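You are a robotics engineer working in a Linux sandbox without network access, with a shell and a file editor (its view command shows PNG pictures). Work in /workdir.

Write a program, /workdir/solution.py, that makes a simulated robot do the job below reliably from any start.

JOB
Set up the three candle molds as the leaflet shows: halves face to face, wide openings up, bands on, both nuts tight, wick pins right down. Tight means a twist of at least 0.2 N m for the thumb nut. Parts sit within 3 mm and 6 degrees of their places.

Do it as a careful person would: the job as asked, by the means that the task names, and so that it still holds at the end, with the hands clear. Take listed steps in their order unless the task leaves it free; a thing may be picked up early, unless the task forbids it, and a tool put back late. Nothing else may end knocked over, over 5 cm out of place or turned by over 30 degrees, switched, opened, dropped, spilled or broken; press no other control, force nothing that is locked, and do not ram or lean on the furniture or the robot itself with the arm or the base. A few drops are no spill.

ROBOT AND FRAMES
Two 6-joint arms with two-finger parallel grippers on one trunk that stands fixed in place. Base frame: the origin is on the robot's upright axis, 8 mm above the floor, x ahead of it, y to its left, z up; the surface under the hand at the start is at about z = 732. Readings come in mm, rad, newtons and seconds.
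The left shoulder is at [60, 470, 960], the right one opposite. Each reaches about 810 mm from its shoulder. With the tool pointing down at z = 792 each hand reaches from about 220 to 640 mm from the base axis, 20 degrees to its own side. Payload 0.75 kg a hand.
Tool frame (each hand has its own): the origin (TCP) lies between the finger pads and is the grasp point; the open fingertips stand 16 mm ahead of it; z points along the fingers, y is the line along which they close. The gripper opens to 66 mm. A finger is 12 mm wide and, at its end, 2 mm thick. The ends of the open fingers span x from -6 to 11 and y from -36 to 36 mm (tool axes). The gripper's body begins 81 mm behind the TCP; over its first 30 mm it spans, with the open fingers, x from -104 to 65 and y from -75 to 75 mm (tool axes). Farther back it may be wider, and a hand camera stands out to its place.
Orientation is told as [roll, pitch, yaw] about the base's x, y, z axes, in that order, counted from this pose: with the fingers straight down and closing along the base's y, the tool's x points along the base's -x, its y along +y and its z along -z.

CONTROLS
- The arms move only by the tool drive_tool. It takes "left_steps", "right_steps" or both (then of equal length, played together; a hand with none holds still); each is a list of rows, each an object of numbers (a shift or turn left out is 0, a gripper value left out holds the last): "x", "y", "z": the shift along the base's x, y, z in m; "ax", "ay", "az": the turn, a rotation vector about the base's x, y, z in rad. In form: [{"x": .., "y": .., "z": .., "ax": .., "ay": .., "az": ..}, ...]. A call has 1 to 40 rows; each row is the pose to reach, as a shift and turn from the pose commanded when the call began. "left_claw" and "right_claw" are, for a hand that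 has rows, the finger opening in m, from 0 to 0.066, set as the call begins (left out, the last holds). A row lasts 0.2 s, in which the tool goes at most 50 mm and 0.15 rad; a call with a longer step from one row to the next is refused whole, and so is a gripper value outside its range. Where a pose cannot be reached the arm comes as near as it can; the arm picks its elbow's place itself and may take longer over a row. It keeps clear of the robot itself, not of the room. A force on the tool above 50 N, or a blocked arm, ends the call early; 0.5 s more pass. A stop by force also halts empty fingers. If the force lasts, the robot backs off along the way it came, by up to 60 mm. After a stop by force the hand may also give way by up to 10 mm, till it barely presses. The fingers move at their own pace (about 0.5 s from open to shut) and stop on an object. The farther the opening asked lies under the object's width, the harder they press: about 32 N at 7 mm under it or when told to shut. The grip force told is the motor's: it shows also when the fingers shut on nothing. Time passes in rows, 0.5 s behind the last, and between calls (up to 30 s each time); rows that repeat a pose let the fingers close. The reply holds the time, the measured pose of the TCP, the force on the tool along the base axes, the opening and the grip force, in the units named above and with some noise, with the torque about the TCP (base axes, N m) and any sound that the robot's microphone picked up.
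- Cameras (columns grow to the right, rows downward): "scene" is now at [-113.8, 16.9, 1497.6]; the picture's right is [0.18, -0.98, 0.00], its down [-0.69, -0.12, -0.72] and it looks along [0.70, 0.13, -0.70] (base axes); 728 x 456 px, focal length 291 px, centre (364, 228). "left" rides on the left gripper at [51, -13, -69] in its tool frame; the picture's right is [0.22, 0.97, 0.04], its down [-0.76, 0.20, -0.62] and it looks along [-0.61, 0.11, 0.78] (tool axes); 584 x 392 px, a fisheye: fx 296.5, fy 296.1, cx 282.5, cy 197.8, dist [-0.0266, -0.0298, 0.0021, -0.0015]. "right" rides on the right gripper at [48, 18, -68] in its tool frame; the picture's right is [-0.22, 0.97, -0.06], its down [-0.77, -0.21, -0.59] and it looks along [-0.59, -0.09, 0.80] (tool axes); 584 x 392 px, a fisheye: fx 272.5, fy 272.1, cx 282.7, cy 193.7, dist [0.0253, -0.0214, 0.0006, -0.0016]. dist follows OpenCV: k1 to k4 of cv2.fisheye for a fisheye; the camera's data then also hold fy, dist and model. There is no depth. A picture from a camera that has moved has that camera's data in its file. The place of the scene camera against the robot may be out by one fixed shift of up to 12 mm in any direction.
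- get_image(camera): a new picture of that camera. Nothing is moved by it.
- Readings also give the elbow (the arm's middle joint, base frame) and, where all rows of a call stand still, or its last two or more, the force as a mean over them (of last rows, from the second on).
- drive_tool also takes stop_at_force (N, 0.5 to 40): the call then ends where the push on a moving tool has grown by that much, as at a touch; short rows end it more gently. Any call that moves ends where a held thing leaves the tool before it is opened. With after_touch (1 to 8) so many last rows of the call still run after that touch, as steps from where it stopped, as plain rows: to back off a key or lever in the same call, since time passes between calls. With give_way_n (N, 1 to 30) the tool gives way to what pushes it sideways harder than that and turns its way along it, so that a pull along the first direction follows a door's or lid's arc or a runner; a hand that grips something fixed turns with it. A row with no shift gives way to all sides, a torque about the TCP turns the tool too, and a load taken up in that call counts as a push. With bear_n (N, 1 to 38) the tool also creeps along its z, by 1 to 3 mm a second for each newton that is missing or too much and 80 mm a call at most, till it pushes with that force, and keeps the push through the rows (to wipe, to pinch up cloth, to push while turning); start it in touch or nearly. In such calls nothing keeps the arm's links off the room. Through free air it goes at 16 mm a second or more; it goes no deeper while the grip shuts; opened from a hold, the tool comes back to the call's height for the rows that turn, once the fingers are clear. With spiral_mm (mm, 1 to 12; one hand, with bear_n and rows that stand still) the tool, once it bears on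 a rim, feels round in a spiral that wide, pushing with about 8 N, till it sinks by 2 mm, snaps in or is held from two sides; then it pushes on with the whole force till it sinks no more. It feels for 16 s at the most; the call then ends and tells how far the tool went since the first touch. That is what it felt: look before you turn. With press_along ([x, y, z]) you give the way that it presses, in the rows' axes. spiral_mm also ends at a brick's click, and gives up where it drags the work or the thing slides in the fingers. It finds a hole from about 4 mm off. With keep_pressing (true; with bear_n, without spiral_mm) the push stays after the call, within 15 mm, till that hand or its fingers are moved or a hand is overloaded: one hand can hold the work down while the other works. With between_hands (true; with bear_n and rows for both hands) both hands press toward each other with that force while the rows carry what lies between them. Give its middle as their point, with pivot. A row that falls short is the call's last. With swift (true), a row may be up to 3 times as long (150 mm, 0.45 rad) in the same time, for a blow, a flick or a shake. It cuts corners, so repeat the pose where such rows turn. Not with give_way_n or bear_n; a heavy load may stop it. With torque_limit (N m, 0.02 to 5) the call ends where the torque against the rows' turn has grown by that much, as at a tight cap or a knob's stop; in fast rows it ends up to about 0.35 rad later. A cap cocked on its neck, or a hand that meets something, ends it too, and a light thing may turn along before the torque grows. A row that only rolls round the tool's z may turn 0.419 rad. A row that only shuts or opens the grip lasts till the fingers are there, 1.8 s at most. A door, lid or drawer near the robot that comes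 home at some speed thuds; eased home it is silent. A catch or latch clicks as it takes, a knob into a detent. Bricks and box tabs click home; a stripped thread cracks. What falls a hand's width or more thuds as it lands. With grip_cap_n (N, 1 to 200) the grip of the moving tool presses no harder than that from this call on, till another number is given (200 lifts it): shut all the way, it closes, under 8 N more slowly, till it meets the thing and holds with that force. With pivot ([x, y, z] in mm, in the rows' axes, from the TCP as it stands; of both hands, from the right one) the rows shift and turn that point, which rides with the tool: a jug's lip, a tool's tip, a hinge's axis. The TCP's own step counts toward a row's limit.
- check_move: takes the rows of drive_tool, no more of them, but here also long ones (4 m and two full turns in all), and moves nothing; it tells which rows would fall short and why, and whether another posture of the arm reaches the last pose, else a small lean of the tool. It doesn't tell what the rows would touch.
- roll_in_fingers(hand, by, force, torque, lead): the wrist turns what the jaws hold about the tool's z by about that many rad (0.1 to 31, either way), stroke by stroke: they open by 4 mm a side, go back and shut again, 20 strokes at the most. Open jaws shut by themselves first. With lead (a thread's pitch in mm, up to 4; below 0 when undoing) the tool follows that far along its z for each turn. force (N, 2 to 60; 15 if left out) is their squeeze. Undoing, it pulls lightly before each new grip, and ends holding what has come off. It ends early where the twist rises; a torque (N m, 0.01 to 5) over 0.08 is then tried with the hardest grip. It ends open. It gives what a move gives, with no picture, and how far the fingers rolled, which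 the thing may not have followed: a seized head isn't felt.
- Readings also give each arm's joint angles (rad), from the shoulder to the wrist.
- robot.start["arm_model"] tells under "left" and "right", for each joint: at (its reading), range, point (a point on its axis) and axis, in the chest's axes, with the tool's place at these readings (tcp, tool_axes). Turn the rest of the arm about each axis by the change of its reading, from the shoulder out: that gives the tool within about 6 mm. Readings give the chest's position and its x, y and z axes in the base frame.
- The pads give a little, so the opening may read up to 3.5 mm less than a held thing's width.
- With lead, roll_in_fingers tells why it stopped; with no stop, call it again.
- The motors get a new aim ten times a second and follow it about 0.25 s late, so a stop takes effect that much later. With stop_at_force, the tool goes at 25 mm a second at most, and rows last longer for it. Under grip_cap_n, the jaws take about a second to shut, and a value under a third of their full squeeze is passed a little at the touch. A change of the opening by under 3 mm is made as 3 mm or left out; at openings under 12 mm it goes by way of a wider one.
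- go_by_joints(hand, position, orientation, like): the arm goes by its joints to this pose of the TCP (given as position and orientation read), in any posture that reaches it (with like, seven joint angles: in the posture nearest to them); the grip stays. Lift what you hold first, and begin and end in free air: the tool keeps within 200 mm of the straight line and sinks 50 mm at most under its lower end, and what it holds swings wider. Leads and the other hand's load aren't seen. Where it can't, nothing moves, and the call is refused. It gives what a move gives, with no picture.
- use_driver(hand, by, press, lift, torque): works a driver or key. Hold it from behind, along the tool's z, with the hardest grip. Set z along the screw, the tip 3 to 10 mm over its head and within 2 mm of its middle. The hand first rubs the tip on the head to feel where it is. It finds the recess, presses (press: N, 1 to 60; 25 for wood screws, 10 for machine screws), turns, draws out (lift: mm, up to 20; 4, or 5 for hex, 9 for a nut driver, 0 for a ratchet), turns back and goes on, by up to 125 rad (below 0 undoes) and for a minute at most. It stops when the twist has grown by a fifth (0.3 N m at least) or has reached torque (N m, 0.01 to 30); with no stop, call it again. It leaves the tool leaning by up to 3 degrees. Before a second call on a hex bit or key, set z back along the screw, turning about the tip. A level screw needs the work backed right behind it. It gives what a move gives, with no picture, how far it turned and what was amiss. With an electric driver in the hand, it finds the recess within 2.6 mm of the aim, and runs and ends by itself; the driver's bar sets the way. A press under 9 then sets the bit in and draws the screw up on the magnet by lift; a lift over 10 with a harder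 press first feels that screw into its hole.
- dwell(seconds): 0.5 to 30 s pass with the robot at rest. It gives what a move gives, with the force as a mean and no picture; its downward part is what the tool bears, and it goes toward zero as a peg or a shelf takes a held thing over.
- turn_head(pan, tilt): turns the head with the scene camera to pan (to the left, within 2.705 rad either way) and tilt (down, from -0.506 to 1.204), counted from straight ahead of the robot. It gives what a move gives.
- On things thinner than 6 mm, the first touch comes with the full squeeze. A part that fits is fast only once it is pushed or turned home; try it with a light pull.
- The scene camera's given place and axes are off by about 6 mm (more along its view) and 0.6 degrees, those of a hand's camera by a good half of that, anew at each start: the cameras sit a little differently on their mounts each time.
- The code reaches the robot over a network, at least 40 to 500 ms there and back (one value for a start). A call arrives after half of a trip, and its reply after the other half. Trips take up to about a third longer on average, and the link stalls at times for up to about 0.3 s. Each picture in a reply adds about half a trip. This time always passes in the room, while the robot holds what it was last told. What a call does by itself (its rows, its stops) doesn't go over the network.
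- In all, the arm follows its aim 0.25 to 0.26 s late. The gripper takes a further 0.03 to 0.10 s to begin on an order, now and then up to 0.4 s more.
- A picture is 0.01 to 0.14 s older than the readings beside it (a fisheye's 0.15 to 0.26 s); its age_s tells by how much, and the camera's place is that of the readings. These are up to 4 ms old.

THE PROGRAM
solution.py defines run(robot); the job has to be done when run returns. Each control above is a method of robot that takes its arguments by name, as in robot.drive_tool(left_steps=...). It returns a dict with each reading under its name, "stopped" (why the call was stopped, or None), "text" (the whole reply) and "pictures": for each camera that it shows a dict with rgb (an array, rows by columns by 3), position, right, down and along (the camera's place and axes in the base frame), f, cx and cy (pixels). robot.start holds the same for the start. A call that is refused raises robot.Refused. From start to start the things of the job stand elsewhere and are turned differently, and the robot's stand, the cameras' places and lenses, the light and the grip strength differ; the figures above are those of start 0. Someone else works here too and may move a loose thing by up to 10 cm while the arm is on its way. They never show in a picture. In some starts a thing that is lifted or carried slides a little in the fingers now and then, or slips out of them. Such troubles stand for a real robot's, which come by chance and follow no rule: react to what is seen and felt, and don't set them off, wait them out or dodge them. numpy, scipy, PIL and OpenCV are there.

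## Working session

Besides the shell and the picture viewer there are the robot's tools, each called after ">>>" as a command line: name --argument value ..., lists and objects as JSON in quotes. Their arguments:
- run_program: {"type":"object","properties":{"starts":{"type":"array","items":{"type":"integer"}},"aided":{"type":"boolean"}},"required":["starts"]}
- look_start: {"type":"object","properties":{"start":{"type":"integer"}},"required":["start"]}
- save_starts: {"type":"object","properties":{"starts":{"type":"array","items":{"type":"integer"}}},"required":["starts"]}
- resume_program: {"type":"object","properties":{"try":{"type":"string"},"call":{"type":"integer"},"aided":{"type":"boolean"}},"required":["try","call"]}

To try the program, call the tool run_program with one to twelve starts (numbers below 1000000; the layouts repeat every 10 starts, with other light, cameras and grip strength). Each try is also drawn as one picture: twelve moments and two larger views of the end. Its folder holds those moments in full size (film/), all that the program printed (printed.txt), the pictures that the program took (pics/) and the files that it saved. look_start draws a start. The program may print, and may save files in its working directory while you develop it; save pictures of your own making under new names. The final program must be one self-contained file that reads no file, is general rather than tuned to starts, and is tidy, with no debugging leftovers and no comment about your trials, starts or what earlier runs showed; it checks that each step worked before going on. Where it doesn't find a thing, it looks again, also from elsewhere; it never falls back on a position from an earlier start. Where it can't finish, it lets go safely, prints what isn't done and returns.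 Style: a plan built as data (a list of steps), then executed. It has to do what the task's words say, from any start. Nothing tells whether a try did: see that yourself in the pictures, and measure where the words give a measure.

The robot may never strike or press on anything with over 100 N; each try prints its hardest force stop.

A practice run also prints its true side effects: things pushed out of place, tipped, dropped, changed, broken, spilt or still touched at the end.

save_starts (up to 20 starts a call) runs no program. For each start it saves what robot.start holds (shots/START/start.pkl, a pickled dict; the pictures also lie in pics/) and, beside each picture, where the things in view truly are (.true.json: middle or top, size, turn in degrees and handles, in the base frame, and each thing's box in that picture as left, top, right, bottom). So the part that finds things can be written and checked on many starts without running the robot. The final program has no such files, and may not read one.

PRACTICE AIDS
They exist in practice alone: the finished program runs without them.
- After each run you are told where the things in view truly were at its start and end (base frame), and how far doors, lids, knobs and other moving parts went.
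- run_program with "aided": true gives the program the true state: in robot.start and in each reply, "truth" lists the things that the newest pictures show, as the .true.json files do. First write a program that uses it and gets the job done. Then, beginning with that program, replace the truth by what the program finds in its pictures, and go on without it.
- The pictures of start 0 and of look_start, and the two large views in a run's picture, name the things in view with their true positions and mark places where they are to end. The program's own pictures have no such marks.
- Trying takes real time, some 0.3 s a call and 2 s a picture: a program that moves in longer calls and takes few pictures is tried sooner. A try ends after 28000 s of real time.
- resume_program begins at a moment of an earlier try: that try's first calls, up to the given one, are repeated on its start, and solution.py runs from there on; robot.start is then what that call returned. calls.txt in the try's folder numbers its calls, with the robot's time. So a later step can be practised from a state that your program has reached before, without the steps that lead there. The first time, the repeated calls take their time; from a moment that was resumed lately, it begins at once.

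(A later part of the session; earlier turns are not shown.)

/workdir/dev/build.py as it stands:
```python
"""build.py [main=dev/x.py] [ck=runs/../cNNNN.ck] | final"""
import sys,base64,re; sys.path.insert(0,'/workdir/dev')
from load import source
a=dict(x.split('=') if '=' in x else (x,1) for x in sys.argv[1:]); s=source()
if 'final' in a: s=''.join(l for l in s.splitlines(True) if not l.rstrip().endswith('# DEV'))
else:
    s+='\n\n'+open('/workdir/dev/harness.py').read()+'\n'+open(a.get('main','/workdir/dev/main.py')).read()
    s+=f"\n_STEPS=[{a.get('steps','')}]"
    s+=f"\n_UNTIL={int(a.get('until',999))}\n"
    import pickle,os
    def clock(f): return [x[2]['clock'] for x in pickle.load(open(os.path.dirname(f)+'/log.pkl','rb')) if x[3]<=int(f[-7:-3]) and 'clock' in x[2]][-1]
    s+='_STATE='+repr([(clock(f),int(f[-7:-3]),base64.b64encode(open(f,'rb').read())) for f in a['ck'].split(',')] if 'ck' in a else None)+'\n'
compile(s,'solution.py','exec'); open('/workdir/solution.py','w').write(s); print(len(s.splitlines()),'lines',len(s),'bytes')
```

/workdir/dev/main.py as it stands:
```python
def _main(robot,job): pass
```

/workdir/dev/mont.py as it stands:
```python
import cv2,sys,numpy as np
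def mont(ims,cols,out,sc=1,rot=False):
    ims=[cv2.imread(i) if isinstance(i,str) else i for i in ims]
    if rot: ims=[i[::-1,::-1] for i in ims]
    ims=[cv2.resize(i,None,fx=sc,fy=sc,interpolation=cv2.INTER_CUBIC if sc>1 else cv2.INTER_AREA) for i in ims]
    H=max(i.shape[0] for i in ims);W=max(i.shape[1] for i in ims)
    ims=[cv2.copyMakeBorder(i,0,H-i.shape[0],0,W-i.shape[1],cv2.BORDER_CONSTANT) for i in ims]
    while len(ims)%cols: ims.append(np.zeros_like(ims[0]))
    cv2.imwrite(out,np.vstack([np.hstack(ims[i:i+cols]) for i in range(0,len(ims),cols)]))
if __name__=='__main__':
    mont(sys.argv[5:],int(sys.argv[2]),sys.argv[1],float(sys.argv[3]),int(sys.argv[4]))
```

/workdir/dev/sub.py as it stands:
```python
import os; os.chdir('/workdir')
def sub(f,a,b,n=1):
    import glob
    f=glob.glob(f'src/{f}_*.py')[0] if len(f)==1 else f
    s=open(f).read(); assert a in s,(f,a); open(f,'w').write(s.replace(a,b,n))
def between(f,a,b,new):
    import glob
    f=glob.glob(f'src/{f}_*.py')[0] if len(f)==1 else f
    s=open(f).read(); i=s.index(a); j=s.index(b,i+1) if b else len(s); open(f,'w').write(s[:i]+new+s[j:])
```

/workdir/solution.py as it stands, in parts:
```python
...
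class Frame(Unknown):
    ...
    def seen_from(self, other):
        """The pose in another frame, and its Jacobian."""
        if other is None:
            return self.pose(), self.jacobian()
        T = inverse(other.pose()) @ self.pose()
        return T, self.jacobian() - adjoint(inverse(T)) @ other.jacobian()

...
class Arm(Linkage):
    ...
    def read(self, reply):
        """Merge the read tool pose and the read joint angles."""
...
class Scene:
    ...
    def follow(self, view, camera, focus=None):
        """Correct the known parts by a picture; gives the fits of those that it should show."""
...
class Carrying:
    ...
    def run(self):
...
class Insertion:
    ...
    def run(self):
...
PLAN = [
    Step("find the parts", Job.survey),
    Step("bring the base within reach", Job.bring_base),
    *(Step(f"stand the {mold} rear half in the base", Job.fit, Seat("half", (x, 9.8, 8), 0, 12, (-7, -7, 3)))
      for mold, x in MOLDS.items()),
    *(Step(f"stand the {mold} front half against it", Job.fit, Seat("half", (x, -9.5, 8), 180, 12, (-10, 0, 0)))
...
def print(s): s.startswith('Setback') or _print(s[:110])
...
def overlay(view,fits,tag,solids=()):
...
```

```bash
cd /workdir && python3 dev/build.py final && awk 'length>120{print FILENAME": "FNR}' solution.py; grep -n "DEV\|note(\|open(\|pickle\|truth\|TODO" solution.py; python3 -m pyflakes solution.py 2>&1 | head; grep -n "print(" solution.py; cp solution.py old/final_046.py; sed -n 1,60p solution.py; cat src/k_plan.py
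```

```text
2714 lines 134260 bytes
python3.13: No module named pyflakes
2709:            print(f"Setback in '{step.title}': {trouble}")
2714:    print("Not done: " + "; ".join(left) if left else "The molds are set up.")
import itertools
from collections import Counter, namedtuple
from contextlib import suppress
from functools import lru_cache

import cv2
import numpy as np
from scipy import ndimage
from scipy.linalg import block_diag
from scipy.spatial import ConvexHull, cKDTree

# --------------------------------------------------------------------------
# Poses (4 x 4 matrices, mm) and arm kinematics
# --------------------------------------------------------------------------

DEG = np.pi / 180
X, Y, Z = np.eye(3)
HANDS = ("left", "right")
TABLE_ROUGHLY = 736
TOOL_DOWN = np.diag([-1.0, 1.0, -1.0])
norm = np.linalg.norm
chance = np.random.default_rng(0)


def unit(v):
    v = np.asarray(v, float)
    return v / np.maximum(norm(v, axis=-1, keepdims=True), 1e-12)


def rot(vector):
    return cv2.Rodrigues(np.array(vector, float))[0]


def rotvec(R):
    axis = np.array([R[2, 1] - R[1, 2], R[0, 2] - R[2, 0], R[1, 0] - R[0, 1]]) / 2
    sine, cosine = norm(axis), (np.trace(R) - 1) / 2
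    if sine < 1e-6:
        return axis if cosine > 0 else np.pi * unit((R + np.eye(3))[np.argmax(np.diag(R))])
    return axis / sine * np.arctan2(sine, cosine)


def skew(v):
    return np.array([[0, -v[2], v[1]], [v[2], 0, -v[0]], [-v[1], v[0], 0]])


def pose(p=(0, 0, 0), R=None):
    T = np.eye(4)
    T[:3, 3] = p
    if R is not None:
        T[:3, :3] = R
    return T


def inverse(T):
    return pose(-T[:3, 3] @ T[:3, :3], T[:3, :3].T)


def apply(T, points):
    return np.asarray(points, float) @ T[:3, :3].T + T[:3, 3]

# --------------------------------------------------------------------------
# The plan, in the leaflet's order, and its execution
# --------------------------------------------------------------------------

Step = namedtuple("Step", "title action seat", defaults=[None])
MOLDS = dict(zip(("left", "middle", "right"), SOCKETS))
NUTS = {side: Seat("nut", (x, 0, 140.4), 0, 7.6) for side, x in zip(HANDS, STUDS)}
PLAN = [
    Step("find the parts", Job.survey),
    Step("bring the base within reach", Job.bring_base),
    *(Step(f"stand the {mold} rear half in the base", Job.fit, Seat("half", (x, 9.8, 8), 0, 12, (-7, -7, 3)))
      for mold, x in MOLDS.items()),
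    *(Step(f"stand the {mold} front half against it", Job.fit, Seat("half", (x, -9.5, 8), 180, 12, (-10, 0, 0)))
      for mold, x in MOLDS.items()),
    *(Step(f"slide the {mold} band on", Job.fit, Seat("band", (x, 0, 74), 0, 24)) for mold, x in MOLDS.items()),
    Step("lay the pouring plate over the studs", Job.fit, Seat("plate", (0, 0, 98), 0, 50)),
    Step("set the pin bridge on the plate", Job.fit, Seat("bridge", (0, 0, 106), 0, 42)),
    Step("set the left nut on its stud", Job.fit, NUTS["left"]),
    Step("run the left nut down", Job.run_down, NUTS["left"]),
    Step("set the right nut on its stud", Job.fit, NUTS["right"]),
    Step("run the right nut down", Job.run_down, NUTS["right"]),
    Step("bring the right nut onto the bridge", Job.touch_down, NUTS["right"]),
    Step("tighten the left nut", Job.tighten, NUTS["left"]),
    Step("tighten the right nut", Job.tighten, NUTS["right"]),
    Step("check that the left nut is still tight", Job.tighten, NUTS["left"]),
    *(Step(f"push the {mold} wick pin right down", Job.fit, Seat("pin", (x, 0, 10), 0, 122))
      for mold, x in MOLDS.items()),
]
TRIES_PER_STEP, SETBACKS_IN_ALL = 12, 50


def still_holds(step, job):
    if step.action is Job.bring_base:
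        return bool(job.seated()) or job.base_within_reach()
    return step.seat is None or job.occupant(step.seat) is not None


def run(robot):
    job, done, setbacks, failed = Job(robot), set(), Counter(), None
    job, done = restore(job, done)  # DEV
    while max(setbacks.values(), default=0) < TRIES_PER_STEP and sum(setbacks.values()) < SETBACKS_IN_ALL:
        step = failed
        try:
            if failed:
                job.recover(setbacks[failed])
            done = {step for step in done if still_holds(step, job)}
            step = next((step for step in PLAN if step not in done), None)
            if step is None:
                break
            begin(job, step, done)  # DEV
            step.action(job, *[step.seat] * bool(step.seat))
            done.add(step)
            failed, job.snags, job.poor_views = None, [], []
        except (Trouble, ValueError, robot.Refused) as trouble:
            print(f"Setback in '{step.title}': {trouble}")
            note('SETBACK', _tb.format_exc(limit=-3) if isinstance(trouble, ValueError) else trouble)  # DEV
            setbacks[step] += 1
            failed = step
    job.withdraw()
    left = [step.title for step in PLAN if step not in done]
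    print("Not done: " + "; ".join(left) if left else "The molds are set up.")
```

```bash
cd /workdir && cat dev/load.py && head -5 src/a_geometry.py && grep -n "DEV\|note(" solution.py | head; python3 - <<'E'
import ast,re
s=open('/workdir/solution.py').read()
t=ast.parse(s)
names=[]
for n in ast.walk(t):
    if isinstance(n,(ast.FunctionDef,ast.ClassDef)): names.append(n.name)
for n in t.body:
    if isinstance(n,ast.Assign):
        for x in ast.walk(n.targets[0]):
            if isinstance(x,ast.Name): names.append(x.id)
    if isinstance(n,(ast.Import,ast.ImportFrom)):
        for a in n.names: names.append(a.asname or a.name)
for nm in names:
    if len(re.findall(r'\b'+nm+r'\b',s))<2: print('unused',nm)
# unused locals
for f in ast.walk(t):
    if isinstance(f,ast.FunctionDef):
        st={x.id for x in ast.walk(f) if isinstance(x,ast.Name) and isinstance(x.ctx,ast.Store)}|{a.arg for a in f.args.args}
        ld={x.id for x in ast.walk(f) if isinstance(x,ast.Name) and isinstance(x.ctx,ast.Load)}
        u=st-ld-{'_','self'}
        if u: print(f.name,f.lineno,u)
E
grep -n "#" solution.py | grep -v "# ---" | cut -c1-170
```

```text
import glob,sys,types,os
os.environ.setdefault('OPENBLAS_NUM_THREADS','1')
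def source(pat='*'): return '\n\n'.join(open(f).read() for f in sorted(glob.glob(f'/workdir/src/{pat}.py')))
def load(pat='*'):
    m=types.ModuleType('sol'); sys.modules['sol']=m
    for f in sorted(glob.glob(f'/workdir/src/{pat}.py')): exec(compile(open(f).read(),f,'exec'),m.__dict__)
    return m
def draw(rgb,fits,sc=2):
    import cv2,numpy as np
    im=cv2.resize(np.clip(rgb,0,255).astype('u1')[...,::-1],None,fx=sc,fy=sc,interpolation=cv2.INTER_CUBIC)
    for f in fits:
        if not hasattr(f,'outline'): continue
        for p,q in zip(f.outline.pixels,f.found):
            cv2.circle(im,tuple(np.rint(((p+.5)*sc-.5)*8).astype(int)),7,(0,255,0) if q>.4 else (0,0,255),-1,cv2.LINE_AA,3)
        cv2.putText(im,f'{f.score:.2f}',tuple((f.outline.pixels.mean(0)*sc).astype(int)),0,.45,(255,0,255),1,cv2.LINE_AA)
    return im
import itertools
from collections import Counter, namedtuple
from contextlib import suppress
from functools import lru_cache

overview 1623 {'fits'}
doubt 2448 {'T'}
13:# Poses (4 x 4 matrices, mm) and arm kinematics
176:# Shapes of the parts and of the hand
179:# Sizes hold for a kit whose base is 300 long; the kit's scale is measured.
180:# A part's origin is the middle of its underside, its x the long way.
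356:# One finger in the tool frame, y counted outward from the edge with which it grips.
367:# The robot's trunk, and the slab on which its arms stand.
395:# count: how many there are; yaws: the headings to try; rests: which ways up it may lie, from upright to upside down;
396:# lean, raised: how far (degrees, mm) it may tilt or lie above the table; twins: turns that look much alike.
414:# Pictures, and fitting a shape's outline to them
417:# Per look: how much redness, yellowness and log brightness speak for it,
418:# the least such level inside the part, and the step across an edge that counts in full.
691:# What is known: one Kalman filter over the arms' errors, the cameras and the parts
866:# The arms
1006:# Keeping track of the parts
1244:# Grips, clearances, routes and viewpoints
1297:# fitting: grips in which a part can be put in its place; others: grips that only do for moving it;
1298:# alike: turns that leave it the same; lift: how far it is first raised; keys: the points that have to line up;
1299:# play: how far (mm, degrees) it may lie from the middle of its seat.
1459:# Driving the robot and looking at things
1463:# The stretches of the table that each hand looks over, their y counted from the base's first place.
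1466:# How far (mm) a hand may stay off its aim before it counts as caught, and a lost part is first sought from its place.
1701:# Picking parts up and putting them down
2001:# The steps of the job
2004:# A part's place on the base: where its origin goes, its heading, the height at which it first meets the other parts,
2005:# and how far beside its place it hovers, enters, and is pushed at the end.
2009:# Twists (N m) as read at the wrist, whose own friction makes up about 0.04 of them.
2422:    # SURE: how well (mm) its place has to be known; SWING: by how many degrees the hand's own camera may misjudge it;
2423:    # STRAY: how far (mm) it may slide aside on the way down; PRESS: how far (mm) past its seat it is driven;
2424:    # SHORT: how high (mm) over its seat it may be let go; PECKS: how often it is aimed anew.
2532:    # FEED: the thread's mm per rad; STROKE: the rad that the wrist turns in one go;
2533:    # DOWN: how high (mm) over the bridge a nut that rests on it may seem to be.
2658:# The plan, in the leaflet's order, and its execution
```

```bash
cd /workdir && grep -n -A12 "def overview" src/h_rig.py; grep -n -B1 -A6 "def doubt" src/j_job.py
```

```text
171:    def overview(self):
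172-        """A picture of the whole table with the arms out of the way."""
173-        self.park(*self.arms)
174-        view = self.picture("scene")
175-        self.head = self.head or Frame(self.belief, None, view.given, spread(9, 0.6))
176-        fits = self.follow(view, self.head)
177-        overlay(view, fits.values(), 'scene')  # DEV
178-        return view
179-
180-    def table_tones(self):
181-        """How each cell of the table differs in tone from the bare mat; with a part in hand, as last seen."""
182-        if not any(map(self.held, self.arms)):
183-            view = self.overview()
456-
457:    def doubt(self):
458-        """The key point that is least well known against the guide: how badly, along which way, and where it is."""
459-        T, J = self.part.seen_from(self.guide)
460-        R, doubts = self.part.pose()[:3, :3], []
461-        for key in self.keys:
462-            K = (R @ np.c_[np.eye(3), -skew(key)] @ J)[:2]
463-            values, vectors = np.linalg.eigh(K @ self.job.belief.cov @ K.T)
```

```bash
cd /workdir && python3 - <<'E'
import sys; sys.path.insert(0,'dev')
from sub import sub
sub('h',"""        fits = self.follow(view, self.head)
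        overlay(view, fits.values(), 'scene')  # DEV
        return view
""","""        self.follow(view, self.head)
        return view
""")
sub('j',"        T, J = self.part.seen_from(self.guide)\n        R, doubts","        J = self.part.seen_from(self.guide)[1]\n        R, doubts")
sub('a',"import itertools\nfrom coll",'''"""Sets up three candle molds: halves, bands, pouring plate, pin bridge, thumb nuts and wick pins.

Parts are found by fitting their outlines to the pictures, and one filter keeps their places together with the
arms' errors. The steps are listed in PLAN, at the end of the file; run() carries them out and redoes what fails.
"""

import itertools
from coll''')
E
python3 dev/build.py final && awk 'length>120{print FILENAME": "FNR}' solution.py; cp solution.py old/final_047.py; rm -rf old/src_047; cp -r src old/src_047; tail -30 solution.py
```

```text
2720 lines 134583 bytes
TRIES_PER_STEP, SETBACKS_IN_ALL = 12, 50


def still_holds(step, job):
    if step.action is Job.bring_base:
        return bool(job.seated()) or job.base_within_reach()
    return step.seat is None or job.occupant(step.seat) is not None


def run(robot):
    job, done, setbacks, failed = Job(robot), set(), Counter(), None
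    while max(setbacks.values(), default=0) < TRIES_PER_STEP and sum(setbacks.values()) < SETBACKS_IN_ALL:
        step = failed
        try:
            if failed:
                job.recover(setbacks[failed])
            done = {step for step in done if still_holds(step, job)}
            step = next((step for step in PLAN if step not in done), None)
            if step is None:
                break
            step.action(job, *[step.seat] * bool(step.seat))
            done.add(step)
            failed, job.snags, job.poor_views = None, [], []
        except (Trouble, ValueError, robot.Refused) as trouble:
            print(f"Setback in '{step.title}': {trouble}")
            setbacks[step] += 1
            failed = step
    job.withdraw()
    left = [step.title for step in PLAN if step not in done]
    print("Not done: " + "; ".join(left) if left else "The molds are set up.")
```

>>> run_program --starts '[102,103,104,105,106,107,108,109,110,111]'

```text
start 102: the program ran to its end; ended at 1409 s after 428 calls; force stops 0; side effects: none; picture: runs/047_start102/film.png
truly, at the start (base frame, mm): mold base middle [549.0, -9.0, 814.0], turned -86.0 degrees; mold half middle [262.0, 206.0, 784.0], turned 0.0 degrees; mold half middle [416.0, 225.0, 784.0], turned 128.0 degrees; mold half middle [429.0, 415.0, 784.0], turned -92.0 degrees; mold half middle [719.0, 194.0, 784.0], turned 141.0 degrees; mold half middle [709.0, 273.0, 784.0], turned -76.0 degrees; mold half middle [281.0, 93.0, 784.0], turned -101.0 degrees; mold band middle [523.0, -273.0, 754.0], turned 32.0 degrees; wick pin middle [595.0, -290.0, 817.0], turned -88.0 degrees; mold band middle [526.0, -359.0, 754.0], turned 78.0 degrees; wick pin middle [597.0, -352.0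, 817.0], turned -88.0 degrees; mold band middle [495.0, -447.0, 754.0], turned 122.0 degrees; wick pin middle [598.0, -413.0, 817.0], turned -88.0 degrees; pouring plate middle [456.0, 26.0, 764.0], turned 105.0 degrees; pin bridge middle [364.0, -127.0, 757.0], turned -100.0 degrees; thumb nut middle [477.0, -305.0, 754.0], turned 95.0 degrees
truly, at the end (base frame, mm): mold base middle [264.0, 13.0, 814.0], turned -91.0 degrees; mold half middle [276.0, 12.0, 793.0], turned -91.0 degrees; mold half middle [277.0, 99.0, 793.0], turned -91.0 degrees; mold half middle [274.0, -74.0, 793.0], turned -93.0 degrees; mold half middle [719.0, 194.0, 784.0], turned 141.0 degrees; mold half middle [709.0, 273.0, 784.0], turned -76.0 degrees; mold half middle [255.0, 100.0, 793.0], turned 89.0 degrees; mold band middle [523.0, -273.0, 754.0], turned 32.0 degrees; wick pin middle [595.0, -290.0, 817.0], turned -88.0 degrees; mold band middle [526.0, -359.0, 754.0], turned 78.0 degrees; wick pin middle [597.0, -352.0, 817.0], turned -88.0 degrees; mold band middle [495.0, -447.0, 754.0], turned 122.0 degrees; wick pin middle [598.0, -413.0, 817.0], turned -88.0 degrees; pouring plate middle [456.0, 26.0, 764.0], turned 105.0 degrees; pin bridge middle [366.0, -417.0, 752.0], turned -49.0 degrees; thumb nut middle [477.0, -305.0, 754.0], turned 95.0 degrees
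Setback in 'stand the middle rear half in the base': the half has slipped out
Setback in 'stand the left front half against it': the half has slipped out
Setback in 'stand the middle front half against it': the half can't be reached
Setback in 'stand the middle front half against it': the half can't be reached
Setback in 'stand the middle front half against it': the half can't be reached
Setback in 'stand the middle front half against it': the half can't be reached
Setback in 'stand the middle front half against it': the half can't be reached
Setback in 'stand the middle front half against it': the half can't be reached
Setback in 'stand the middle front half against it': the half can't be reached
Setback in 'stand the middle front half against it': the half can't be reached
Setback in 'stand the middle front half against it': the half can't be reached
Setback in 'stand the middle front half against it': the half can't be reached
Setback in 'stand the middle front half against it': the half can't be reached
Setback in 'stand the middle front half against it': the half can't be reached
Not done: stand the middle front half against it; stand the right front half against it; slide the left band on; slide the middle band on; slide the right band on; lay the pouring plate over the studs; set the pin bridge on the plate; set the left nut on its stud; run the left nut down; set the right nut on its stud; run the right nut down; bring the right nut onto the bridge; tighten the left nut; tighten the right nut; check that the left nut is still tight; push the left wick pin right down; push the middle wick pin right down; push the right wick pin right down

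start 103: the program ran to its end; ended at 2602 s after 1006 calls; force stops 0; side effects: none; picture: runs/047_start103/film.png
truly, at the start (base frame, mm): mold base middle [568.0, 20.0, 815.0], turned -86.0 degrees; mold half middle [741.0, 288.0, 786.0], turned 16.0 degrees; mold half middle [677.0, 63.0, 786.0], turned 120.0 degrees; mold half middle [460.0, 380.0, 786.0], turned 176.0 degrees; mold half middle [712.0, 343.0, 786.0], turned -170.0 degrees; mold half middle [575.0, 493.0, 786.0], turned 16.0 degrees; mold half middle [430.0, 272.0, 786.0], turned -22.0 degrees; mold band middle [517.0, -232.0, 755.0], turned 42.0 degrees; wick pin middle [590.0, -243.0, 818.0], turned -83.0 degrees; mold band middle [515.0, -309.0, 755.0], turned -159.0 degrees; wick pin middle [598.0, -304.0, 818.0], turned -83.0 degrees; mold band middle [487.0, -425.0, 753.0], turned -168.0 degrees; wick pin middle [606.0, -364.0, 818.0], turned -83.0 degrees; pouring plate middle [490.0, -15.0, 765.0], turned -82.0 degrees; pin bridge middle [327.0, 113.0, 753.0], turned 80.0 degrees; thumb nut middle [481.0, -257.0, 755.0], turned 123.0 degrees
truly, at the end (base frame, mm): mold base middle [264.0, 4.0, 815.0], turned -90.0 degrees; mold half middle [253.0, -83.0, 794.0], turned 90.0 degrees; mold half middle [253.0, 4.0, 794.0], turned 90.0 degrees; mold half middle [276.0, -83.0, 794.0], turned -90.0 degrees; mold half middle [254.0, 90.0, 794.0], turned 90.0 degrees; mold half middle [276.0, 3.0, 794.0], turned -90.0 degrees; mold half middle [277.0, 90.0, 794.0], turned -90.0 degrees; mold band middle [264.0, -83.0, 822.0], turned -90.0 degrees; wick pin middle [264.0, -82.0, 820.0], turned -30.0 degrees; mold band middle [264.0, 4.0, 822.0], turned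 90.0 degrees; wick pin middle [266.0, 91.0, 820.0], turned 72.0 degrees; mold band middle [265.0, 90.0, 822.0], turned 90.0 degrees; wick pin middle [265.0, 4.0, 820.0], turned 33.0 degrees; pouring plate middle [265.0, 3.0, 843.0], turned -90.0 degrees; pin bridge middle [265.0, 3.0, 861.0], turned -90.0 degrees; thumb nut middle [263.0, -134.0, 881.0], turned -53.0 degrees
Setback in 'stand the middle front half against it': the half has slipped out
The molds are set up.

start 104: the program ran to its end; ended at 2966 s after 1242 calls; force stops 0; side effects: none; picture: runs/047_start104/film.png
truly, at the start (base frame, mm): mold base middle [533.0, 200.0, 810.0], turned -84.0 degrees; mold half middle [330.0, 487.0, 781.0], turned -77.0 degrees; mold half middle [635.0, 493.0, 781.0], turned -51.0 degrees; mold half middle [432.0, 429.0, 789.0], turned -100.0 degrees; mold half middle [308.0, 334.0, 781.0], turned -77.0 degrees; mold half middle [663.0, 616.0, 781.0], turned -116.0 degrees; mold half middle [591.0, 268.0, 781.0], turned 100.0 degrees; mold band middle [556.0, -18.0, 751.0], turned -133.0 degrees; wick pin middle [607.0, -23.0, 813.0], turned -86.0 degrees; mold band middle [532.0, -82.0, 751.0], turned 164.0 degrees; wick pin middle [611.0, -83.0, 813.0], turned -86.0 degrees; mold band middle [612.0, -276.0, 743.0], turned 31.0 degrees; wick pin middle [615.0, -142.0, 813.0], turned -86.0 degrees; pouring plate middle [417.0, 182.0, 761.0], turned -105.0 degrees; pin bridge middle [296.0, 60.0, 749.0], turned -71.0 degrees; thumb nut middle [409.0, -32.0, 743.0], turned -7.0 degrees
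truly, at the end (base frame, mm): mold base middle [264.0, 19.0, 810.0], turned -90.0 degrees; mold half middle [253.0, 103.0, 789.0], turned 90.0 degrees; mold half middle [253.0, -65.0, 789.0], turned 90.0 degrees; mold half middle [275.0, -66.0, 789.0], turned -90.0 degrees; mold half middle [276.0, 103.0, 789.0], turned -90.0 degrees; mold half middle [253.0, 19.0, 789.0], turned 90.0 degrees; mold half middle [276.0, 19.0, 789.0], turned -90.0 degrees; mold band middle [264.0, -65.0, 817.0], turned -90.0 degrees; wick pin middle [264.0, -65.0, 814.0], turned -104.0 degrees; mold band middle [264.0, 19.0, 817.0], turned 90.0 degrees; wick pin middle [265.0, 19.0, 815.0], turned -86.0 degrees; mold band middle [264.0, 104.0, 817.0], turned 90.0 degrees; wick pin middle [264.0, 104.0, 815.0], turned 4.0 degrees; pouring plate middle [264.0, 19.0, 837.0], turned 90.0 degrees; pin bridge middle [265.0, 19.0, 854.0], turned -90.0 degrees; thumb nut middle [263.0, -116.0, 874.0], turned 109.0 degrees
Setback in 'bring the base within reach': there is no clear way for the hand
Setback in 'bring the base within reach': a move ended early: stopped in row 7 (right hand): the arm was blocked; the commanded pose is now the measured one
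Setback in 'set the left nut on its stud': something is in the fingers' way
Setback in 'set the left nut on its stud': something is in the fingers' way
Setback in 'set the left nut on its stud': something is in the fingers' way
Setback in 'set the left nut on its stud': something is in the fingers' way
The molds are set up.

start 105: the program ran to its end; ended at 2566 s after 1094 calls; force stops 0; side effects: none; picture: runs/047_start105/film.png
truly, at the start (base frame, mm): mold base middle [546.0, 66.0, 805.0], turned -93.0 degrees; mold half middle [325.0, 392.0, 778.0], turned -158.0 degrees; mold half middle [449.0, 591.0, 778.0], turned -2.0 degrees; mold half middle [359.0, 243.0, 778.0], turned -175.0 degrees; mold half middle [566.0, 446.0, 785.0], turned -61.0 degrees; mold half middle [639.0, 79.0, 778.0], turned -146.0 degrees; mold half middle [433.0, 278.0, 778.0], turned 176.0 degrees; mold band middle [538.0, -162.0, 749.0], turned 104.0 degrees; wick pin middle [590.0, -187.0, 807.0], turned -94.0 degrees; mold band middle [534.0, -257.0, 749.0], turned 76.0 degrees; wick pin middle [585.0, -243.0, 807.0], turned -94.0 degrees; mold band middle [577.0, -358.0, 747.0], turned 112.0 degrees; wick pin middle [581.0, -299.0, 807.0], turned -94.0 degrees; pouring plate middle [462.0, 55.0, 761.0], turned -91.0 degrees; pin bridge middle [317.0, 20.0, 748.0], turned -85.0 degrees; thumb nut middle [427.0, -181.0, 742.0], turned -109.0 degrees
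truly, at the end (base frame, mm): mold base middle [266.0, 17.0, 805.0], turned -90.0 degrees; mold half middle [255.0, 97.0, 785.0], turned 90.0 degrees; mold half middle [277.0, -62.0, 785.0], turned -90.0 degrees; mold half middle [255.0, 17.0, 785.0], turned 90.0 degrees; mold half middle [277.0, 17.0, 785.0], turned -90.0 degrees; mold half middle [256.0, -63.0, 785.0], turned 91.0 degrees; mold half middle [276.0, 96.0, 785.0], turned -90.0 degrees; mold band middle [266.0, 17.0, 811.0], turned -90.0 degrees; wick pin middle [267.0, 19.0, 809.0], turned -16.0 degrees; mold band middle [266.0, -63.0, 811.0], turned -89.0 degrees; wick pin middle [266.0, 97.0, 809.0], turned 51.0 degrees; mold band middle [265.0, 97.0, 811.0], turned 90.0 degrees; wick pin middle [268.0, -62.0, 809.0], turned -4.0 degrees; pouring plate middle [266.0, 17.0, 831.0], turned -90.0 degrees; pin bridge middle [266.0, 18.0, 847.0], turned -90.0 degrees; thumb nut middle [265.0, 144.0, 865.0], turned 138.0 degrees
The molds are set up.

start 106: the program ran to its end; ended at 3524 s after 1418 calls; force stops 2, the hardest at 52 N; side effects: none; picture: runs/047_start106/film.png
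truly, at the start (base frame, mm): mold base middle [579.0, 121.0, 824.0], turned -104.0 degrees; mold half middle [455.0, 451.0, 795.0], turned -137.0 degrees; mold half middle [421.0, 292.0, 795.0], turned -24.0 degrees; mold half middle [519.0, -278.0, 803.0], turned -95.0 degrees; mold half middle [418.0, 542.0, 795.0], turned 173.0 degrees; mold half middle [683.0, 165.0, 795.0], turned 31.0 degrees; mold half middle [762.0, 317.0, 795.0], turned -13.0 degrees; mold band middle [564.0, 494.0, 765.0], turned -76.0 degrees; mold band middle [583.0, 392.0, 765.0], turned -100.0 degrees; wick pin middle [635.0, 426.0, 827.0], turned -83.0 degrees; mold band middle [521.0, -383.0, 757.0], turned -110.0 degrees; wick pin middle [642.0, 366.0, 827.0], turned -83.0 degrees; pouring plate middle [451.0, 104.0, 775.0], turned 106.0 degrees; pin bridge middle [349.0, 27.0, 767.0], turned -98.0 degrees; thumb nut middle [453.0, -172.0, 757.0], turned -177.0 degrees; thumb nut middle [517.0, 337.0, 765.0], turned -20.0 degrees
truly, at the end (base frame, mm): mold base middle [270.0, 21.0, 824.0], turned -90.0 degrees; mold half middle [281.0, 21.0, 803.0], turned -90.0 degrees; mold half middle [281.0, 106.0, 803.0], turned -90.0 degrees; mold half middle [281.0, -64.0, 803.0], turned -90.0 degrees; mold half middle [258.0, 106.0, 803.0], turned 90.0 degrees; mold half middle [259.0, 21.0, 803.0], turned 90.0 degrees; mold half middle [259.0, -64.0, 803.0], turned 90.0 degrees; mold band middle [269.0, 107.0, 831.0], turned -90.0 degrees; wick pin middle [270.0, -64.0, 829.0], turned -101.0 degrees; mold band middle [270.0, 20.0, 831.0], turned -90.0 degrees; wick pin middle [271.0, 21.0, 829.0], turned 170.0 degrees; mold band middle [270.0, -64.0, 831.0], turned 90.0 degrees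; wick pin middle [271.0, 106.0, 829.0], turned 178.0 degrees; pouring plate middle [270.0, 21.0, 852.0], turned 90.0 degrees; pin bridge middle [270.0, 22.0, 869.0], turned -90.0 degrees; thumb nut middle [270.0, -115.0, 890.0], turned -143.0 degrees
Setback in 'stand the right rear half in the base': the half has slipped out
Setback in 'stand the right front half against it': the half has slipped out
Setback in 'stand the right front half against it': a move ended early: stopped in row 7 (left hand): the force on the tool passed its limit at 52 N (the readings are from after the stop); the commanded pose is now the measured one
Setback in 'stand the right front half against it': a move ended early: stopped in row 7 (left hand): the force on the tool passed its limit at 51 N (the readings are from after the stop); the commanded pose is now the measured one
Setback in 'slide the left band on': the band isn't where it was
Setback in 'slide the left band on': the band isn't where it was
Setback in 'slide the middle band on': something is in the fingers' way
Setback in 'slide the middle band on': the band isn't where it was
Setback in 'slide the middle band on': the band isn't where it was
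Setback in 'slide the right band on': no band is to be seen
Setback in 'slide the right band on': the band has slipped out
Setback in 'set the pin bridge on the plate': the bridge has slipped out
The molds are set up.

start 107: the program ran to its end; ended at 3186 s after 1222 calls; force stops 0; side effects: none; picture: runs/047_start107/film.png
truly, at the start (base frame, mm): mold base middle [592.0, 153.0, 827.0], turned -101.0 degrees; mold half middle [703.0, 459.0, 796.0], turned 76.0 degrees; mold half middle [341.0, 423.0, 796.0], turned -3.0 degrees; mold half middle [295.0, 128.0, 796.0], turned -135.0 degrees; mold half middle [634.0, 543.0, 804.0], turned -94.0 degrees; mold half middle [780.0, 437.0, 796.0], turned 80.0 degrees; mold half middle [432.0, 398.0, 796.0], turned 142.0 degrees; mold band middle [532.0, -97.0, 763.0], turned 43.0 degrees; wick pin middle [612.0, -89.0, 830.0], turned -75.0 degrees; mold band middle [558.0, -170.0, 763.0], turned 94.0 degrees; wick pin middle [628.0, -151.0, 830.0], turned -75.0 degrees; mold band middle [525.0, -319.0, 760.0], turned 20.0 degrees; wick pin middle [645.0, -213.0, 830.0], turned -75.0 degrees; pouring plate middle [472.0, 160.0, 773.0], turned 92.0 degrees; pin bridge middle [400.0, 128.0, 768.0], turned 100.0 degrees; thumb nut middle [484.0, -149.0, 763.0], turned 142.0 degrees
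truly, at the end (base frame, mm): mold base middle [258.0, 17.0, 827.0], turned -91.0 degrees; mold half middle [271.0, 109.0, 804.0], turned -91.0 degrees; mold half middle [270.0, -74.0, 804.0], turned -91.0 degrees; mold half middle [247.0, 18.0, 804.0], turned 90.0 degrees; mold half middle [271.0, 18.0, 804.0], turned -91.0 degrees; mold half middle [246.0, -74.0, 804.0], turned 89.0 degrees; mold half middle [248.0, 108.0, 804.0], turned 89.0 degrees; mold band middle [258.0, 18.0, 834.0], turned 90.0 degrees; wick pin middle [259.0, 19.0, 832.0], turned -114.0 degrees; mold band middle [257.0, -74.0, 834.0], turned 90.0 degrees; wick pin middle [259.0, 109.0, 832.0], turned 33.0 degrees; mold band middle [260.0, 108.0, 834.0], turned 89.0 degrees; wick pin middle [256.0, -74.0, 832.0], turned -52.0 degrees; pouring plate middle [259.0, 17.0, 857.0], turned 89.0 degrees; pin bridge middle [258.0, 18.0, 875.0], turned -91.0 degrees; thumb nut middle [257.0, -128.0, 896.0], turned 85.0 degrees
Setback in 'stand the left rear half in the base': the half has slipped out
Setback in 'stand the left rear half in the base': the half has slipped out
Setback in 'stand the left rear half in the base': the half has slipped out
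Setback in 'stand the left front half against it': something is in the fingers' way
Setback in 'stand the left front half against it': something is in the fingers' way
Setback in 'stand the left front half against it': the half has slipped out
The molds are set up.

start 108: the program ran to its end; ended at 2951 s after 1206 calls; force stops 0; side effects: mould board was pushed out of place; picture: runs/047_start108/film.png
truly, at the start (base frame, mm): mold base middle [635.0, 86.0, 822.0], turned 90.0 degrees; mold half middle [613.0, 574.0, 792.0], turned 164.0 degrees; mold half middle [768.0, 416.0, 792.0], turned -89.0 degrees; mold half middle [414.0, 198.0, 792.0], turned -94.0 degrees; mold half middle [681.0, 377.0, 792.0], turned -103.0 degrees; mold half middle [410.0, 309.0, 792.0], turned -110.0 degrees; mold half middle [400.0, 374.0, 792.0], turned 167.0 degrees; mold band middle [575.0, -164.0, 761.0], turned 147.0 degrees; wick pin middle [672.0, -176.0, 825.0], turned -91.0 degrees; mold band middle [610.0, -258.0, 761.0], turned 95.0 degrees; wick pin middle [672.0, -238.0, 825.0], turned -91.0 degrees; mold band middle [561.0, -346.0, 761.0], turned 94.0 degrees; wick pin middle [671.0, -300.0, 825.0], turned -91.0 degrees; pouring plate middle [485.0, 83.0, 771.0], turned -83.0 degrees; pin bridge middle [364.0, -50.0, 759.0], turned -86.0 degrees; thumb nut middle [550.0, -216.0, 761.0], turned -112.0 degrees
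truly, at the end (base frame, mm): mold base middle [272.0, 15.0, 822.0], turned 88.0 degrees; mold half middle [281.0, -72.0, 800.0], turned -92.0 degrees; mold half middle [258.0, -71.0, 800.0], turned 88.0 degrees; mold half middle [284.0, 15.0, 800.0], turned -93.0 degrees; mold half middle [261.0, 16.0, 800.0], turned 87.0 degrees; mold half middle [264.0, 104.0, 800.0], turned 88.0 degrees; mold half middle [287.0, 103.0, 800.0], turned -92.0 degrees; mold band middle [270.0, -71.0, 829.0], turned 88.0 degrees; wick pin middle [272.0, 16.0, 827.0], turned -84.0 degrees; mold band middle [272.0, 16.0, 829.0], turned -93.0 degrees; wick pin middle [276.0, 104.0, 827.0], turned -8.0 degrees; mold band middle [275.0, 103.0, 829.0], turned 88.0 degrees; wick pin middle [270.0, -73.0, 827.0], turned -91.0 degrees; pouring plate middle [272.0, 15.0, 851.0], turned 88.0 degrees; pin bridge middle [273.0, 15.0, 868.0], turned 88.0 degrees; thumb nut middle [278.0, 155.0, 889.0], turned 19.0 degrees
Setback in 'bring the base within reach': the bridge isn't where it was
Setback in 'bring the base within reach': the bridge isn't where it was
Setback in 'bring the base within reach': the bridge isn't where it was
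Setback in 'slide the middle band on': the band has slipped out
Setback in 'set the pin bridge on the plate': the bridge has slipped out
Setback in 'push the right wick pin right down': the pin can't be reached
The molds are set up.

start 109: the program ran to its end; ended at 2962 s after 1239 calls; force stops 0; side effects: none; picture: runs/047_start109/film.png
truly, at the start (base frame, mm): mold base middle [578.0, 53.0, 816.0], turned -91.0 degrees; mold half middle [791.0, 422.0, 788.0], turned -16.0 degrees; mold half middle [365.0, 325.0, 788.0], turned 56.0 degrees; mold half middle [438.0, 277.0, 788.0], turned -133.0 degrees; mold half middle [776.0, 251.0, 788.0], turned -57.0 degrees; mold half middle [669.0, 67.0, 788.0], turned 64.0 degrees; mold half middle [325.0, 171.0, 788.0], turned -139.0 degrees; mold band middle [476.0, -219.0, 758.0], turned -62.0 degrees; wick pin middle [585.0, -227.0, 819.0], turned -81.0 degrees; mold band middle [534.0, -296.0, 758.0], turned -167.0 degrees; wick pin middle [594.0, -286.0, 819.0], turned -81.0 degrees; mold band middle [533.0, -414.0, 756.0], turned 126.0 degrees; wick pin middle [603.0, -345.0, 819.0], turned -81.0 degrees; pouring plate middle [482.0, 22.0, 768.0], turned -86.0 degrees; pin bridge middle [392.0, 42.0, 763.0], turned 98.0 degrees; thumb nut middle [311.0, -101.0, 750.0], turned 0.0 degrees
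truly, at the end (base frame, mm): mold base middle [279.0, 29.0, 816.0], turned -97.0 degrees; mold half middle [278.0, 115.0, 795.0], turned 83.0 degrees; mold half middle [280.0, -55.0, 795.0], turned -97.0 degrees; mold half middle [290.0, 29.0, 795.0], turned -97.0 degrees; mold half middle [258.0, -52.0, 795.0], turned 83.0 degrees; mold half middle [268.0, 31.0, 795.0], turned 83.0 degrees; mold half middle [300.0, 112.0, 795.0], turned -97.0 degrees; mold band middle [279.0, 30.0, 823.0], turned 83.0 degrees; wick pin middle [269.0, -53.0, 821.0], turned -41.0 degrees; mold band middle [268.0, -53.0, 823.0], turned 83.0 degrees; wick pin middle [289.0, 113.0, 821.0], turned 64.0 degrees; mold band middle [289.0, 114.0, 823.0], turned 83.0 degrees; wick pin middle [278.0, 31.0, 821.0], turned -7.0 degrees; pouring plate middle [279.0, 30.0, 844.0], turned -97.0 degrees; pin bridge middle [279.0, 30.0, 861.0], turned -97.0 degrees; thumb nut middle [263.0, -103.0, 880.0], turned 153.0 degrees
Setback in 'set the left nut on its stud': the nut has slipped out
Setback in 'tighten the left nut': something is in the hand's way
Setback in 'check that the left nut is still tight': the plate isn't where it was
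Setback in 'check that the left nut is still tight': the plate isn't where it was
Setback in 'check that the left nut is still tight': the plate isn't where it was
Setback in 'check that the left nut is still tight': the plate isn't where it was
Setback in 'check that the left nut is still tight': the plate isn't where it was
Setback in 'check that the left nut is still tight': the plate isn't where it was
The molds are set up.

start 110: the program ran to its end; ended at 2819 s after 1205 calls; force stops 0; side effects: none; picture: runs/047_start110/film.png
truly, at the start (base frame, mm): mold base middle [582.0, 75.0, 803.0], turned -92.0 degrees; mold half middle [728.0, 307.0, 775.0], turned -81.0 degrees; mold half middle [488.0, 536.0, 775.0], turned 11.0 degrees; mold half middle [490.0, 269.0, 775.0], turned -49.0 degrees; mold half middle [728.0, 394.0, 775.0], turned -105.0 degrees; mold half middle [416.0, 403.0, 775.0], turned -94.0 degrees; mold half middle [429.0, 338.0, 775.0], turned -24.0 degrees; mold band middle [528.0, -135.0, 747.0], turned 62.0 degrees; wick pin middle [608.0, -167.0, 806.0], turned -91.0 degrees; mold band middle [529.0, -225.0, 747.0], turned -69.0 degrees; wick pin middle [631.0, -218.0, 806.0], turned -80.0 degrees; mold band middle [500.0, -392.0, 739.0], turned 105.0 degrees; wick pin middle [640.0, -274.0, 806.0], turned -100.0 degrees; pouring plate middle [440.0, 36.0, 757.0], turned 85.0 degrees; pin bridge middle [372.0, 61.0, 752.0], turned 84.0 degrees; thumb nut middle [424.0, -155.0, 739.0], turned 19.0 degrees
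truly, at the end (base frame, mm): mold base middle [262.0, 16.0, 803.0], turned -88.0 degrees; mold half middle [255.0, -65.0, 783.0], turned 92.0 degrees; mold half middle [276.0, -65.0, 783.0], turned -88.0 degrees; mold half middle [271.0, 98.0, 783.0], turned -88.0 degrees; mold half middle [252.0, 15.0, 783.0], turned 92.0 degrees; mold half middle [249.0, 97.0, 783.0], turned 92.0 degrees; mold half middle [273.0, 16.0, 783.0], turned -88.0 degrees; mold band middle [266.0, -65.0, 810.0], turned 92.0 degrees; wick pin middle [266.0, -64.0, 808.0], turned -131.0 degrees; mold band middle [260.0, 98.0, 810.0], turned -88.0 degrees; wick pin middle [263.0, 17.0, 808.0], turned -68.0 degrees; mold band middle [263.0, 16.0, 810.0], turned 92.0 degrees; wick pin middle [260.0, 98.0, 808.0], turned 7.0 degrees; pouring plate middle [263.0, 16.0, 830.0], turned -88.0 degrees; pin bridge middle [263.0, 16.0, 846.0], turned -88.0 degrees; thumb nut middle [267.0, -114.0, 866.0], turned -17.0 degrees
Setback in 'set the left nut on its stud': the nut can't be put there as it is held
Setback in 'set the left nut on its stud': the nut doesn't sit right
Setback in 'push the middle wick pin right down': the pin isn't where it was
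Setback in 'push the right wick pin right down': something is in the fingers' way
The molds are set up.

start 111: the program ran to its end; ended at 2266 s after 1043 calls; force stops 0; side effects: none; picture: runs/047_start111/film.png
truly, at the start (base frame, mm): mold base middle [636.0, 99.0, 805.0], turned -91.0 degrees; mold half middle [696.0, 346.0, 775.0], turned 50.0 degrees; mold half middle [421.0, 347.0, 775.0], turned -164.0 degrees; mold half middle [440.0, 438.0, 775.0], turned 122.0 degrees; mold half middle [604.0, 499.0, 783.0], turned -88.0 degrees; mold half middle [471.0, 579.0, 775.0], turned 158.0 degrees; mold half middle [722.0, 479.0, 775.0], turned 131.0 degrees; mold band middle [504.0, -142.0, 745.0], turned -165.0 degrees; wick pin middle [604.0, -153.0, 807.0], turned -85.0 degrees; mold band middle [547.0, -227.0, 745.0], turned 73.0 degrees; wick pin middle [609.0, -213.0, 807.0], turned -85.0 degrees; mold band middle [571.0, -333.0, 744.0], turned -164.0 degrees; wick pin middle [615.0, -273.0, 807.0], turned -85.0 degrees; pouring plate middle [479.0, 130.0, 755.0], turned 70.0 degrees; pin bridge middle [420.0, 158.0, 750.0], turned 63.0 degrees; thumb nut middle [406.0, -108.0, 737.0], turned -180.0 degrees
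truly, at the end (base frame, mm): mold base middle [268.0, 16.0, 805.0], turned -91.0 degrees; mold half middle [257.0, 16.0, 783.0], turned 89.0 degrees; mold half middle [279.0, 16.0, 783.0], turned -91.0 degrees; mold half middle [281.0, 101.0, 783.0], turned -91.0 degrees; mold half middle [279.0, -69.0, 783.0], turned -91.0 degrees; mold half middle [258.0, 102.0, 783.0], turned 89.0 degrees; mold half middle [256.0, -69.0, 783.0], turned 89.0 degrees; mold band middle [268.0, 16.0, 811.0], turned -91.0 degrees; wick pin middle [268.0, -69.0, 809.0], turned 119.0 degrees; mold band middle [268.0, -70.0, 811.0], turned -91.0 degrees; wick pin middle [270.0, 102.0, 809.0], turned 28.0 degrees; mold band middle [270.0, 101.0, 811.0], turned -91.0 degrees; wick pin middle [270.0, 17.0, 809.0], turned -31.0 degrees; pouring plate middle [269.0, 16.0, 833.0], turned -91.0 degrees; pin bridge middle [269.0, 16.0, 850.0], turned -91.0 degrees; thumb nut middle [270.0, 152.0, 870.0], turned 134.0 degrees
Setback in 'bring the base within reach': the nut isn't where it was
The molds are set up.
```

```bash
cd /workdir && ls runs/047_start102 && ls runs/047_start102/pics | wc -l && head -5 runs/047_start102/calls.txt | cut -c1-300 && cat dev/rp.py && cat dev/harness.py dev/main.py
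```

```text
calls.txt
film
film.png
pics
printed.txt
solution.py
266
1 1.2 s turn_head
2 4.2 s drive_tool
3 8.4 s drive_tool
4 8.4 s get_image
5 8.6 s get_image
"""helpers: load a checkpoint, pictures of a run by call number"""
import sys,pickle,zlib,glob; sys.path.insert(0,'/workdir/dev')
from load import *; m=load(); from sol import *
from mont import mont
np.set_printoptions(precision=2,suppress=True,linewidth=220,legacy='1.25')
m.note=print; m.snapshot=m.overlay=m.checkpoint=lambda *a:0
def ck(run,n,p='c'): return pickle.loads(zlib.decompress(open(f'/workdir/runs/{run}/{p}{n:04d}.ck','rb').read()))
def logof(run): return pickle.load(open(f'/workdir/runs/{run}/log.pkl','rb'))
def pic(run,n):
    G=[x for x in logof(run) if x[0]=='get_image']; F=[f for f in sorted(glob.glob(f'/workdir/runs/{run}/pics/*.png'),key=lambda f:int(f.split('/')[-1].split('_')[0]))][-len(G):]
    for x,f in zip(G,F):
        if x[3]==n: p=dict(x[2]['pictures'][x[1]['camera']]); assert x[1]['camera'] in f; p['rgb']=cv2.imread(f)[...,::-1]; return p
def upto(j,run,a,b):
    for name,k,r,n in logof(run):
        if a<n<=b and 'left_position' in r:
            for arm in j.arms: arm.read(r)
def plane(p,T,s,o,u,v,ur,vr,k=8,grid=5,gain=1):
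    """rectified picture of plane o+a*u+b*v (nominal mm) of a part at T in the camera frame"""
    view=View(p); a=np.arange(ur[0],ur[1],1/k); b=np.arange(vr[1],vr[0],-1/k)
    P=np.array(o)+a[None,:,None]*np.array(u)+b[:,None,None]*np.array(v)
    im=np.clip(gain*cv2.remap(np.float32(p['rgb']),np.float32(view.project(apply(T,P*s))),None,cv2.INTER_CUBIC),0,255).astype('u1')[...,::-1].copy()
    for x in range(-(-ur[0]//grid)*grid,ur[1],grid):
        for y in range(-(-vr[0]//grid)*grid,vr[1],grid): cv2.circle(im,(int((x-ur[0])*k),int((vr[1]-y)*k)),1,(0,0,255),-1)
        if x%(2*grid)==0: cv2.putText(im,str(x),(int((x-ur[0])*k)-8,12),0,.35,(0,255,255))
    for y in range(-(-vr[0]//grid)*grid,vr[1],grid):
        if y%(2*grid)==0: cv2.putText(im,str(y),(0,int((vr[1]-y)*k)+4),0,.35,(0,255,255))
    return im
# ---- development harness ----
import pickle as _pk, sys as _sys, types as _ty, time as _tm, traceback as _tb, os as _os, base64 as _b64, zlib as _zl
np.set_printoptions(precision=1, suppress=True, linewidth=250, legacy='1.25')
class _Dev: n=0; clock=0; out=None; log=[]; root='.'; pics=True
_print=print
def print(s): s.startswith('Setback') or _print(s[:110])
def note(*a):
    s=' '.join(f'{x:.2f}' if isinstance(x,(float,np.floating)) else ('['+' '.join(f'{v:.1f}' for v in x.ravel())+']') if isinstance(x,np.ndarray) else str(x) for x in a)
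    _print(f'{_Dev.n} {_Dev.clock:.0f}s {s}',file=_Dev.out,flush=True)
def overlay(view,fits,tag,solids=()):
    if not _Dev.pics: return
    sc=2; im=cv2.resize(np.clip(view.rgb,0,255).astype('u1')[...,::-1],None,fx=sc,fy=sc,interpolation=cv2.INTER_CUBIC)
    for s in solids:
        if s.centre[2]>20: cv2.polylines(im,[cv2.convexHull(((view.project(s.corners)+.5)*sc).astype(np.int32))],True,(0,255,255),1)
    for f in fits:
        if not hasattr(f,'outline'): continue
        for p,q in zip(f.outline.pixels,f.found):
            cv2.circle(im,tuple(np.rint(((p+.5)*sc-.5)*8).astype(int).tolist()),7,(0,255,0) if q>.4 else (0,0,255),-1,cv2.LINE_AA,3)
        cv2.putText(im,f'{f.score:.2f}',tuple((f.outline.pixels.max(0)*sc).astype(int).tolist()),0,.5,(255,0,255),1,cv2.LINE_AA)
    cv2.putText(im,f'{_Dev.n} {tag}',(5,20),0,.7,(255,255,255),2)
    cv2.imwrite(f'{_Dev.root}/o{_Dev.n:04d}.jpg',im,[cv2.IMWRITE_JPEG_QUALITY,85])
class _Rec:
    def __init__(s,r): s.r=r; s.start=r.start; s.Refused=r.Refused; s.keep('start',{},r.start)
    def keep(s,name,k,o):
        _Dev.log.append((name,k,{**o,'pictures':{c:{a:b for a,b in p.items() if a!='rgb'} for c,p in o['pictures'].items()}},_Dev.n))
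    def __getattr__(s,name):
        def f(**k):
            o=getattr(s.r,name)(**k); _Dev.n+=1; _Dev.clock=o.get('clock',_Dev.clock); s.keep(name,k,o)
            odd=[l for l in o['text'].split('\n') if l and not l.startswith(('clock','left_','right_','left joints','right joints','chest','head pan','stops so far'))]
            if odd and name!='get_image': note('TEXT',' | '.join(odd)[:400])
            return o
        return f
def _register():
    m=_ty.ModuleType('sol'); m.__dict__.update({k:v for k,v in globals().items() if k!='__name__'})
    for v in list(globals().values()):
        if isinstance(v,type) and v.__module__==Scene.__module__ and v is not Scene: v.__module__='sol'
    Scene.__module__='sol'; _sys.modules['sol']=m
def snapshot(job,focus):
    job.focus=focus; checkpoint(job,None,'l')
def checkpoint(job,tag,p='c'):
    r=job.robot; job.robot=None; sh=job.kit.shapes; job.kit.shapes={}
    try: open(f'{_Dev.root}/{p}{_Dev.n:04d}.ck','wb').write(_zl.compress(_pk.dumps(job)))
    finally: job.robot=r; job.kit.shapes=sh
    if tag: note('=====',tag,'cpu',round(_tm.process_time()))
class _Stop(BaseException): pass
def begin(job,step,done):
    job.at=PLAN.index(step); checkpoint(job,f'{job.at} {step.title}')
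    if job.at==1: note('scale',job.kit.scale*100,'table',job.kit.table,*[f'{p.name}{p.trust}{p.middle()[:2].round().astype(int)}' for p in job.parts])
    if job.at>=_UNTIL: _main(job.robot,job); raise _Stop
def restore(job,done):
    if _STATE:
        r=job.robot; _,_Dev.n,st=min(_STATE,key=lambda s:abs(s[0]-r.start['clock'])); job=_pk.loads(_zl.decompress(_b64.b64decode(st))); job.robot=r; done=set(PLAN[:job.at]); job.__dict__.setdefault('last_seen',{}); job.__dict__.setdefault('poor_views',[])
    return job,(set(PLAN)-{PLAN[i] for i in _STEPS} if _STEPS else done)
_run=run
def run(robot):
    _register(); _Dev.out=open('trace.txt','w')
    if _STATE: Job.__init__=lambda s,r: setattr(s,'robot',r)
    try: _run(_Rec(robot)); note('===== returned cpu',round(_tm.process_time()))
    except _Stop: pass
    except Exception: note(_tb.format_exc(limit=-4)); print('CRASH')
    finally: _pk.dump(_Dev.log,open('log.pkl','wb'))
def _main(robot,job): pass
```

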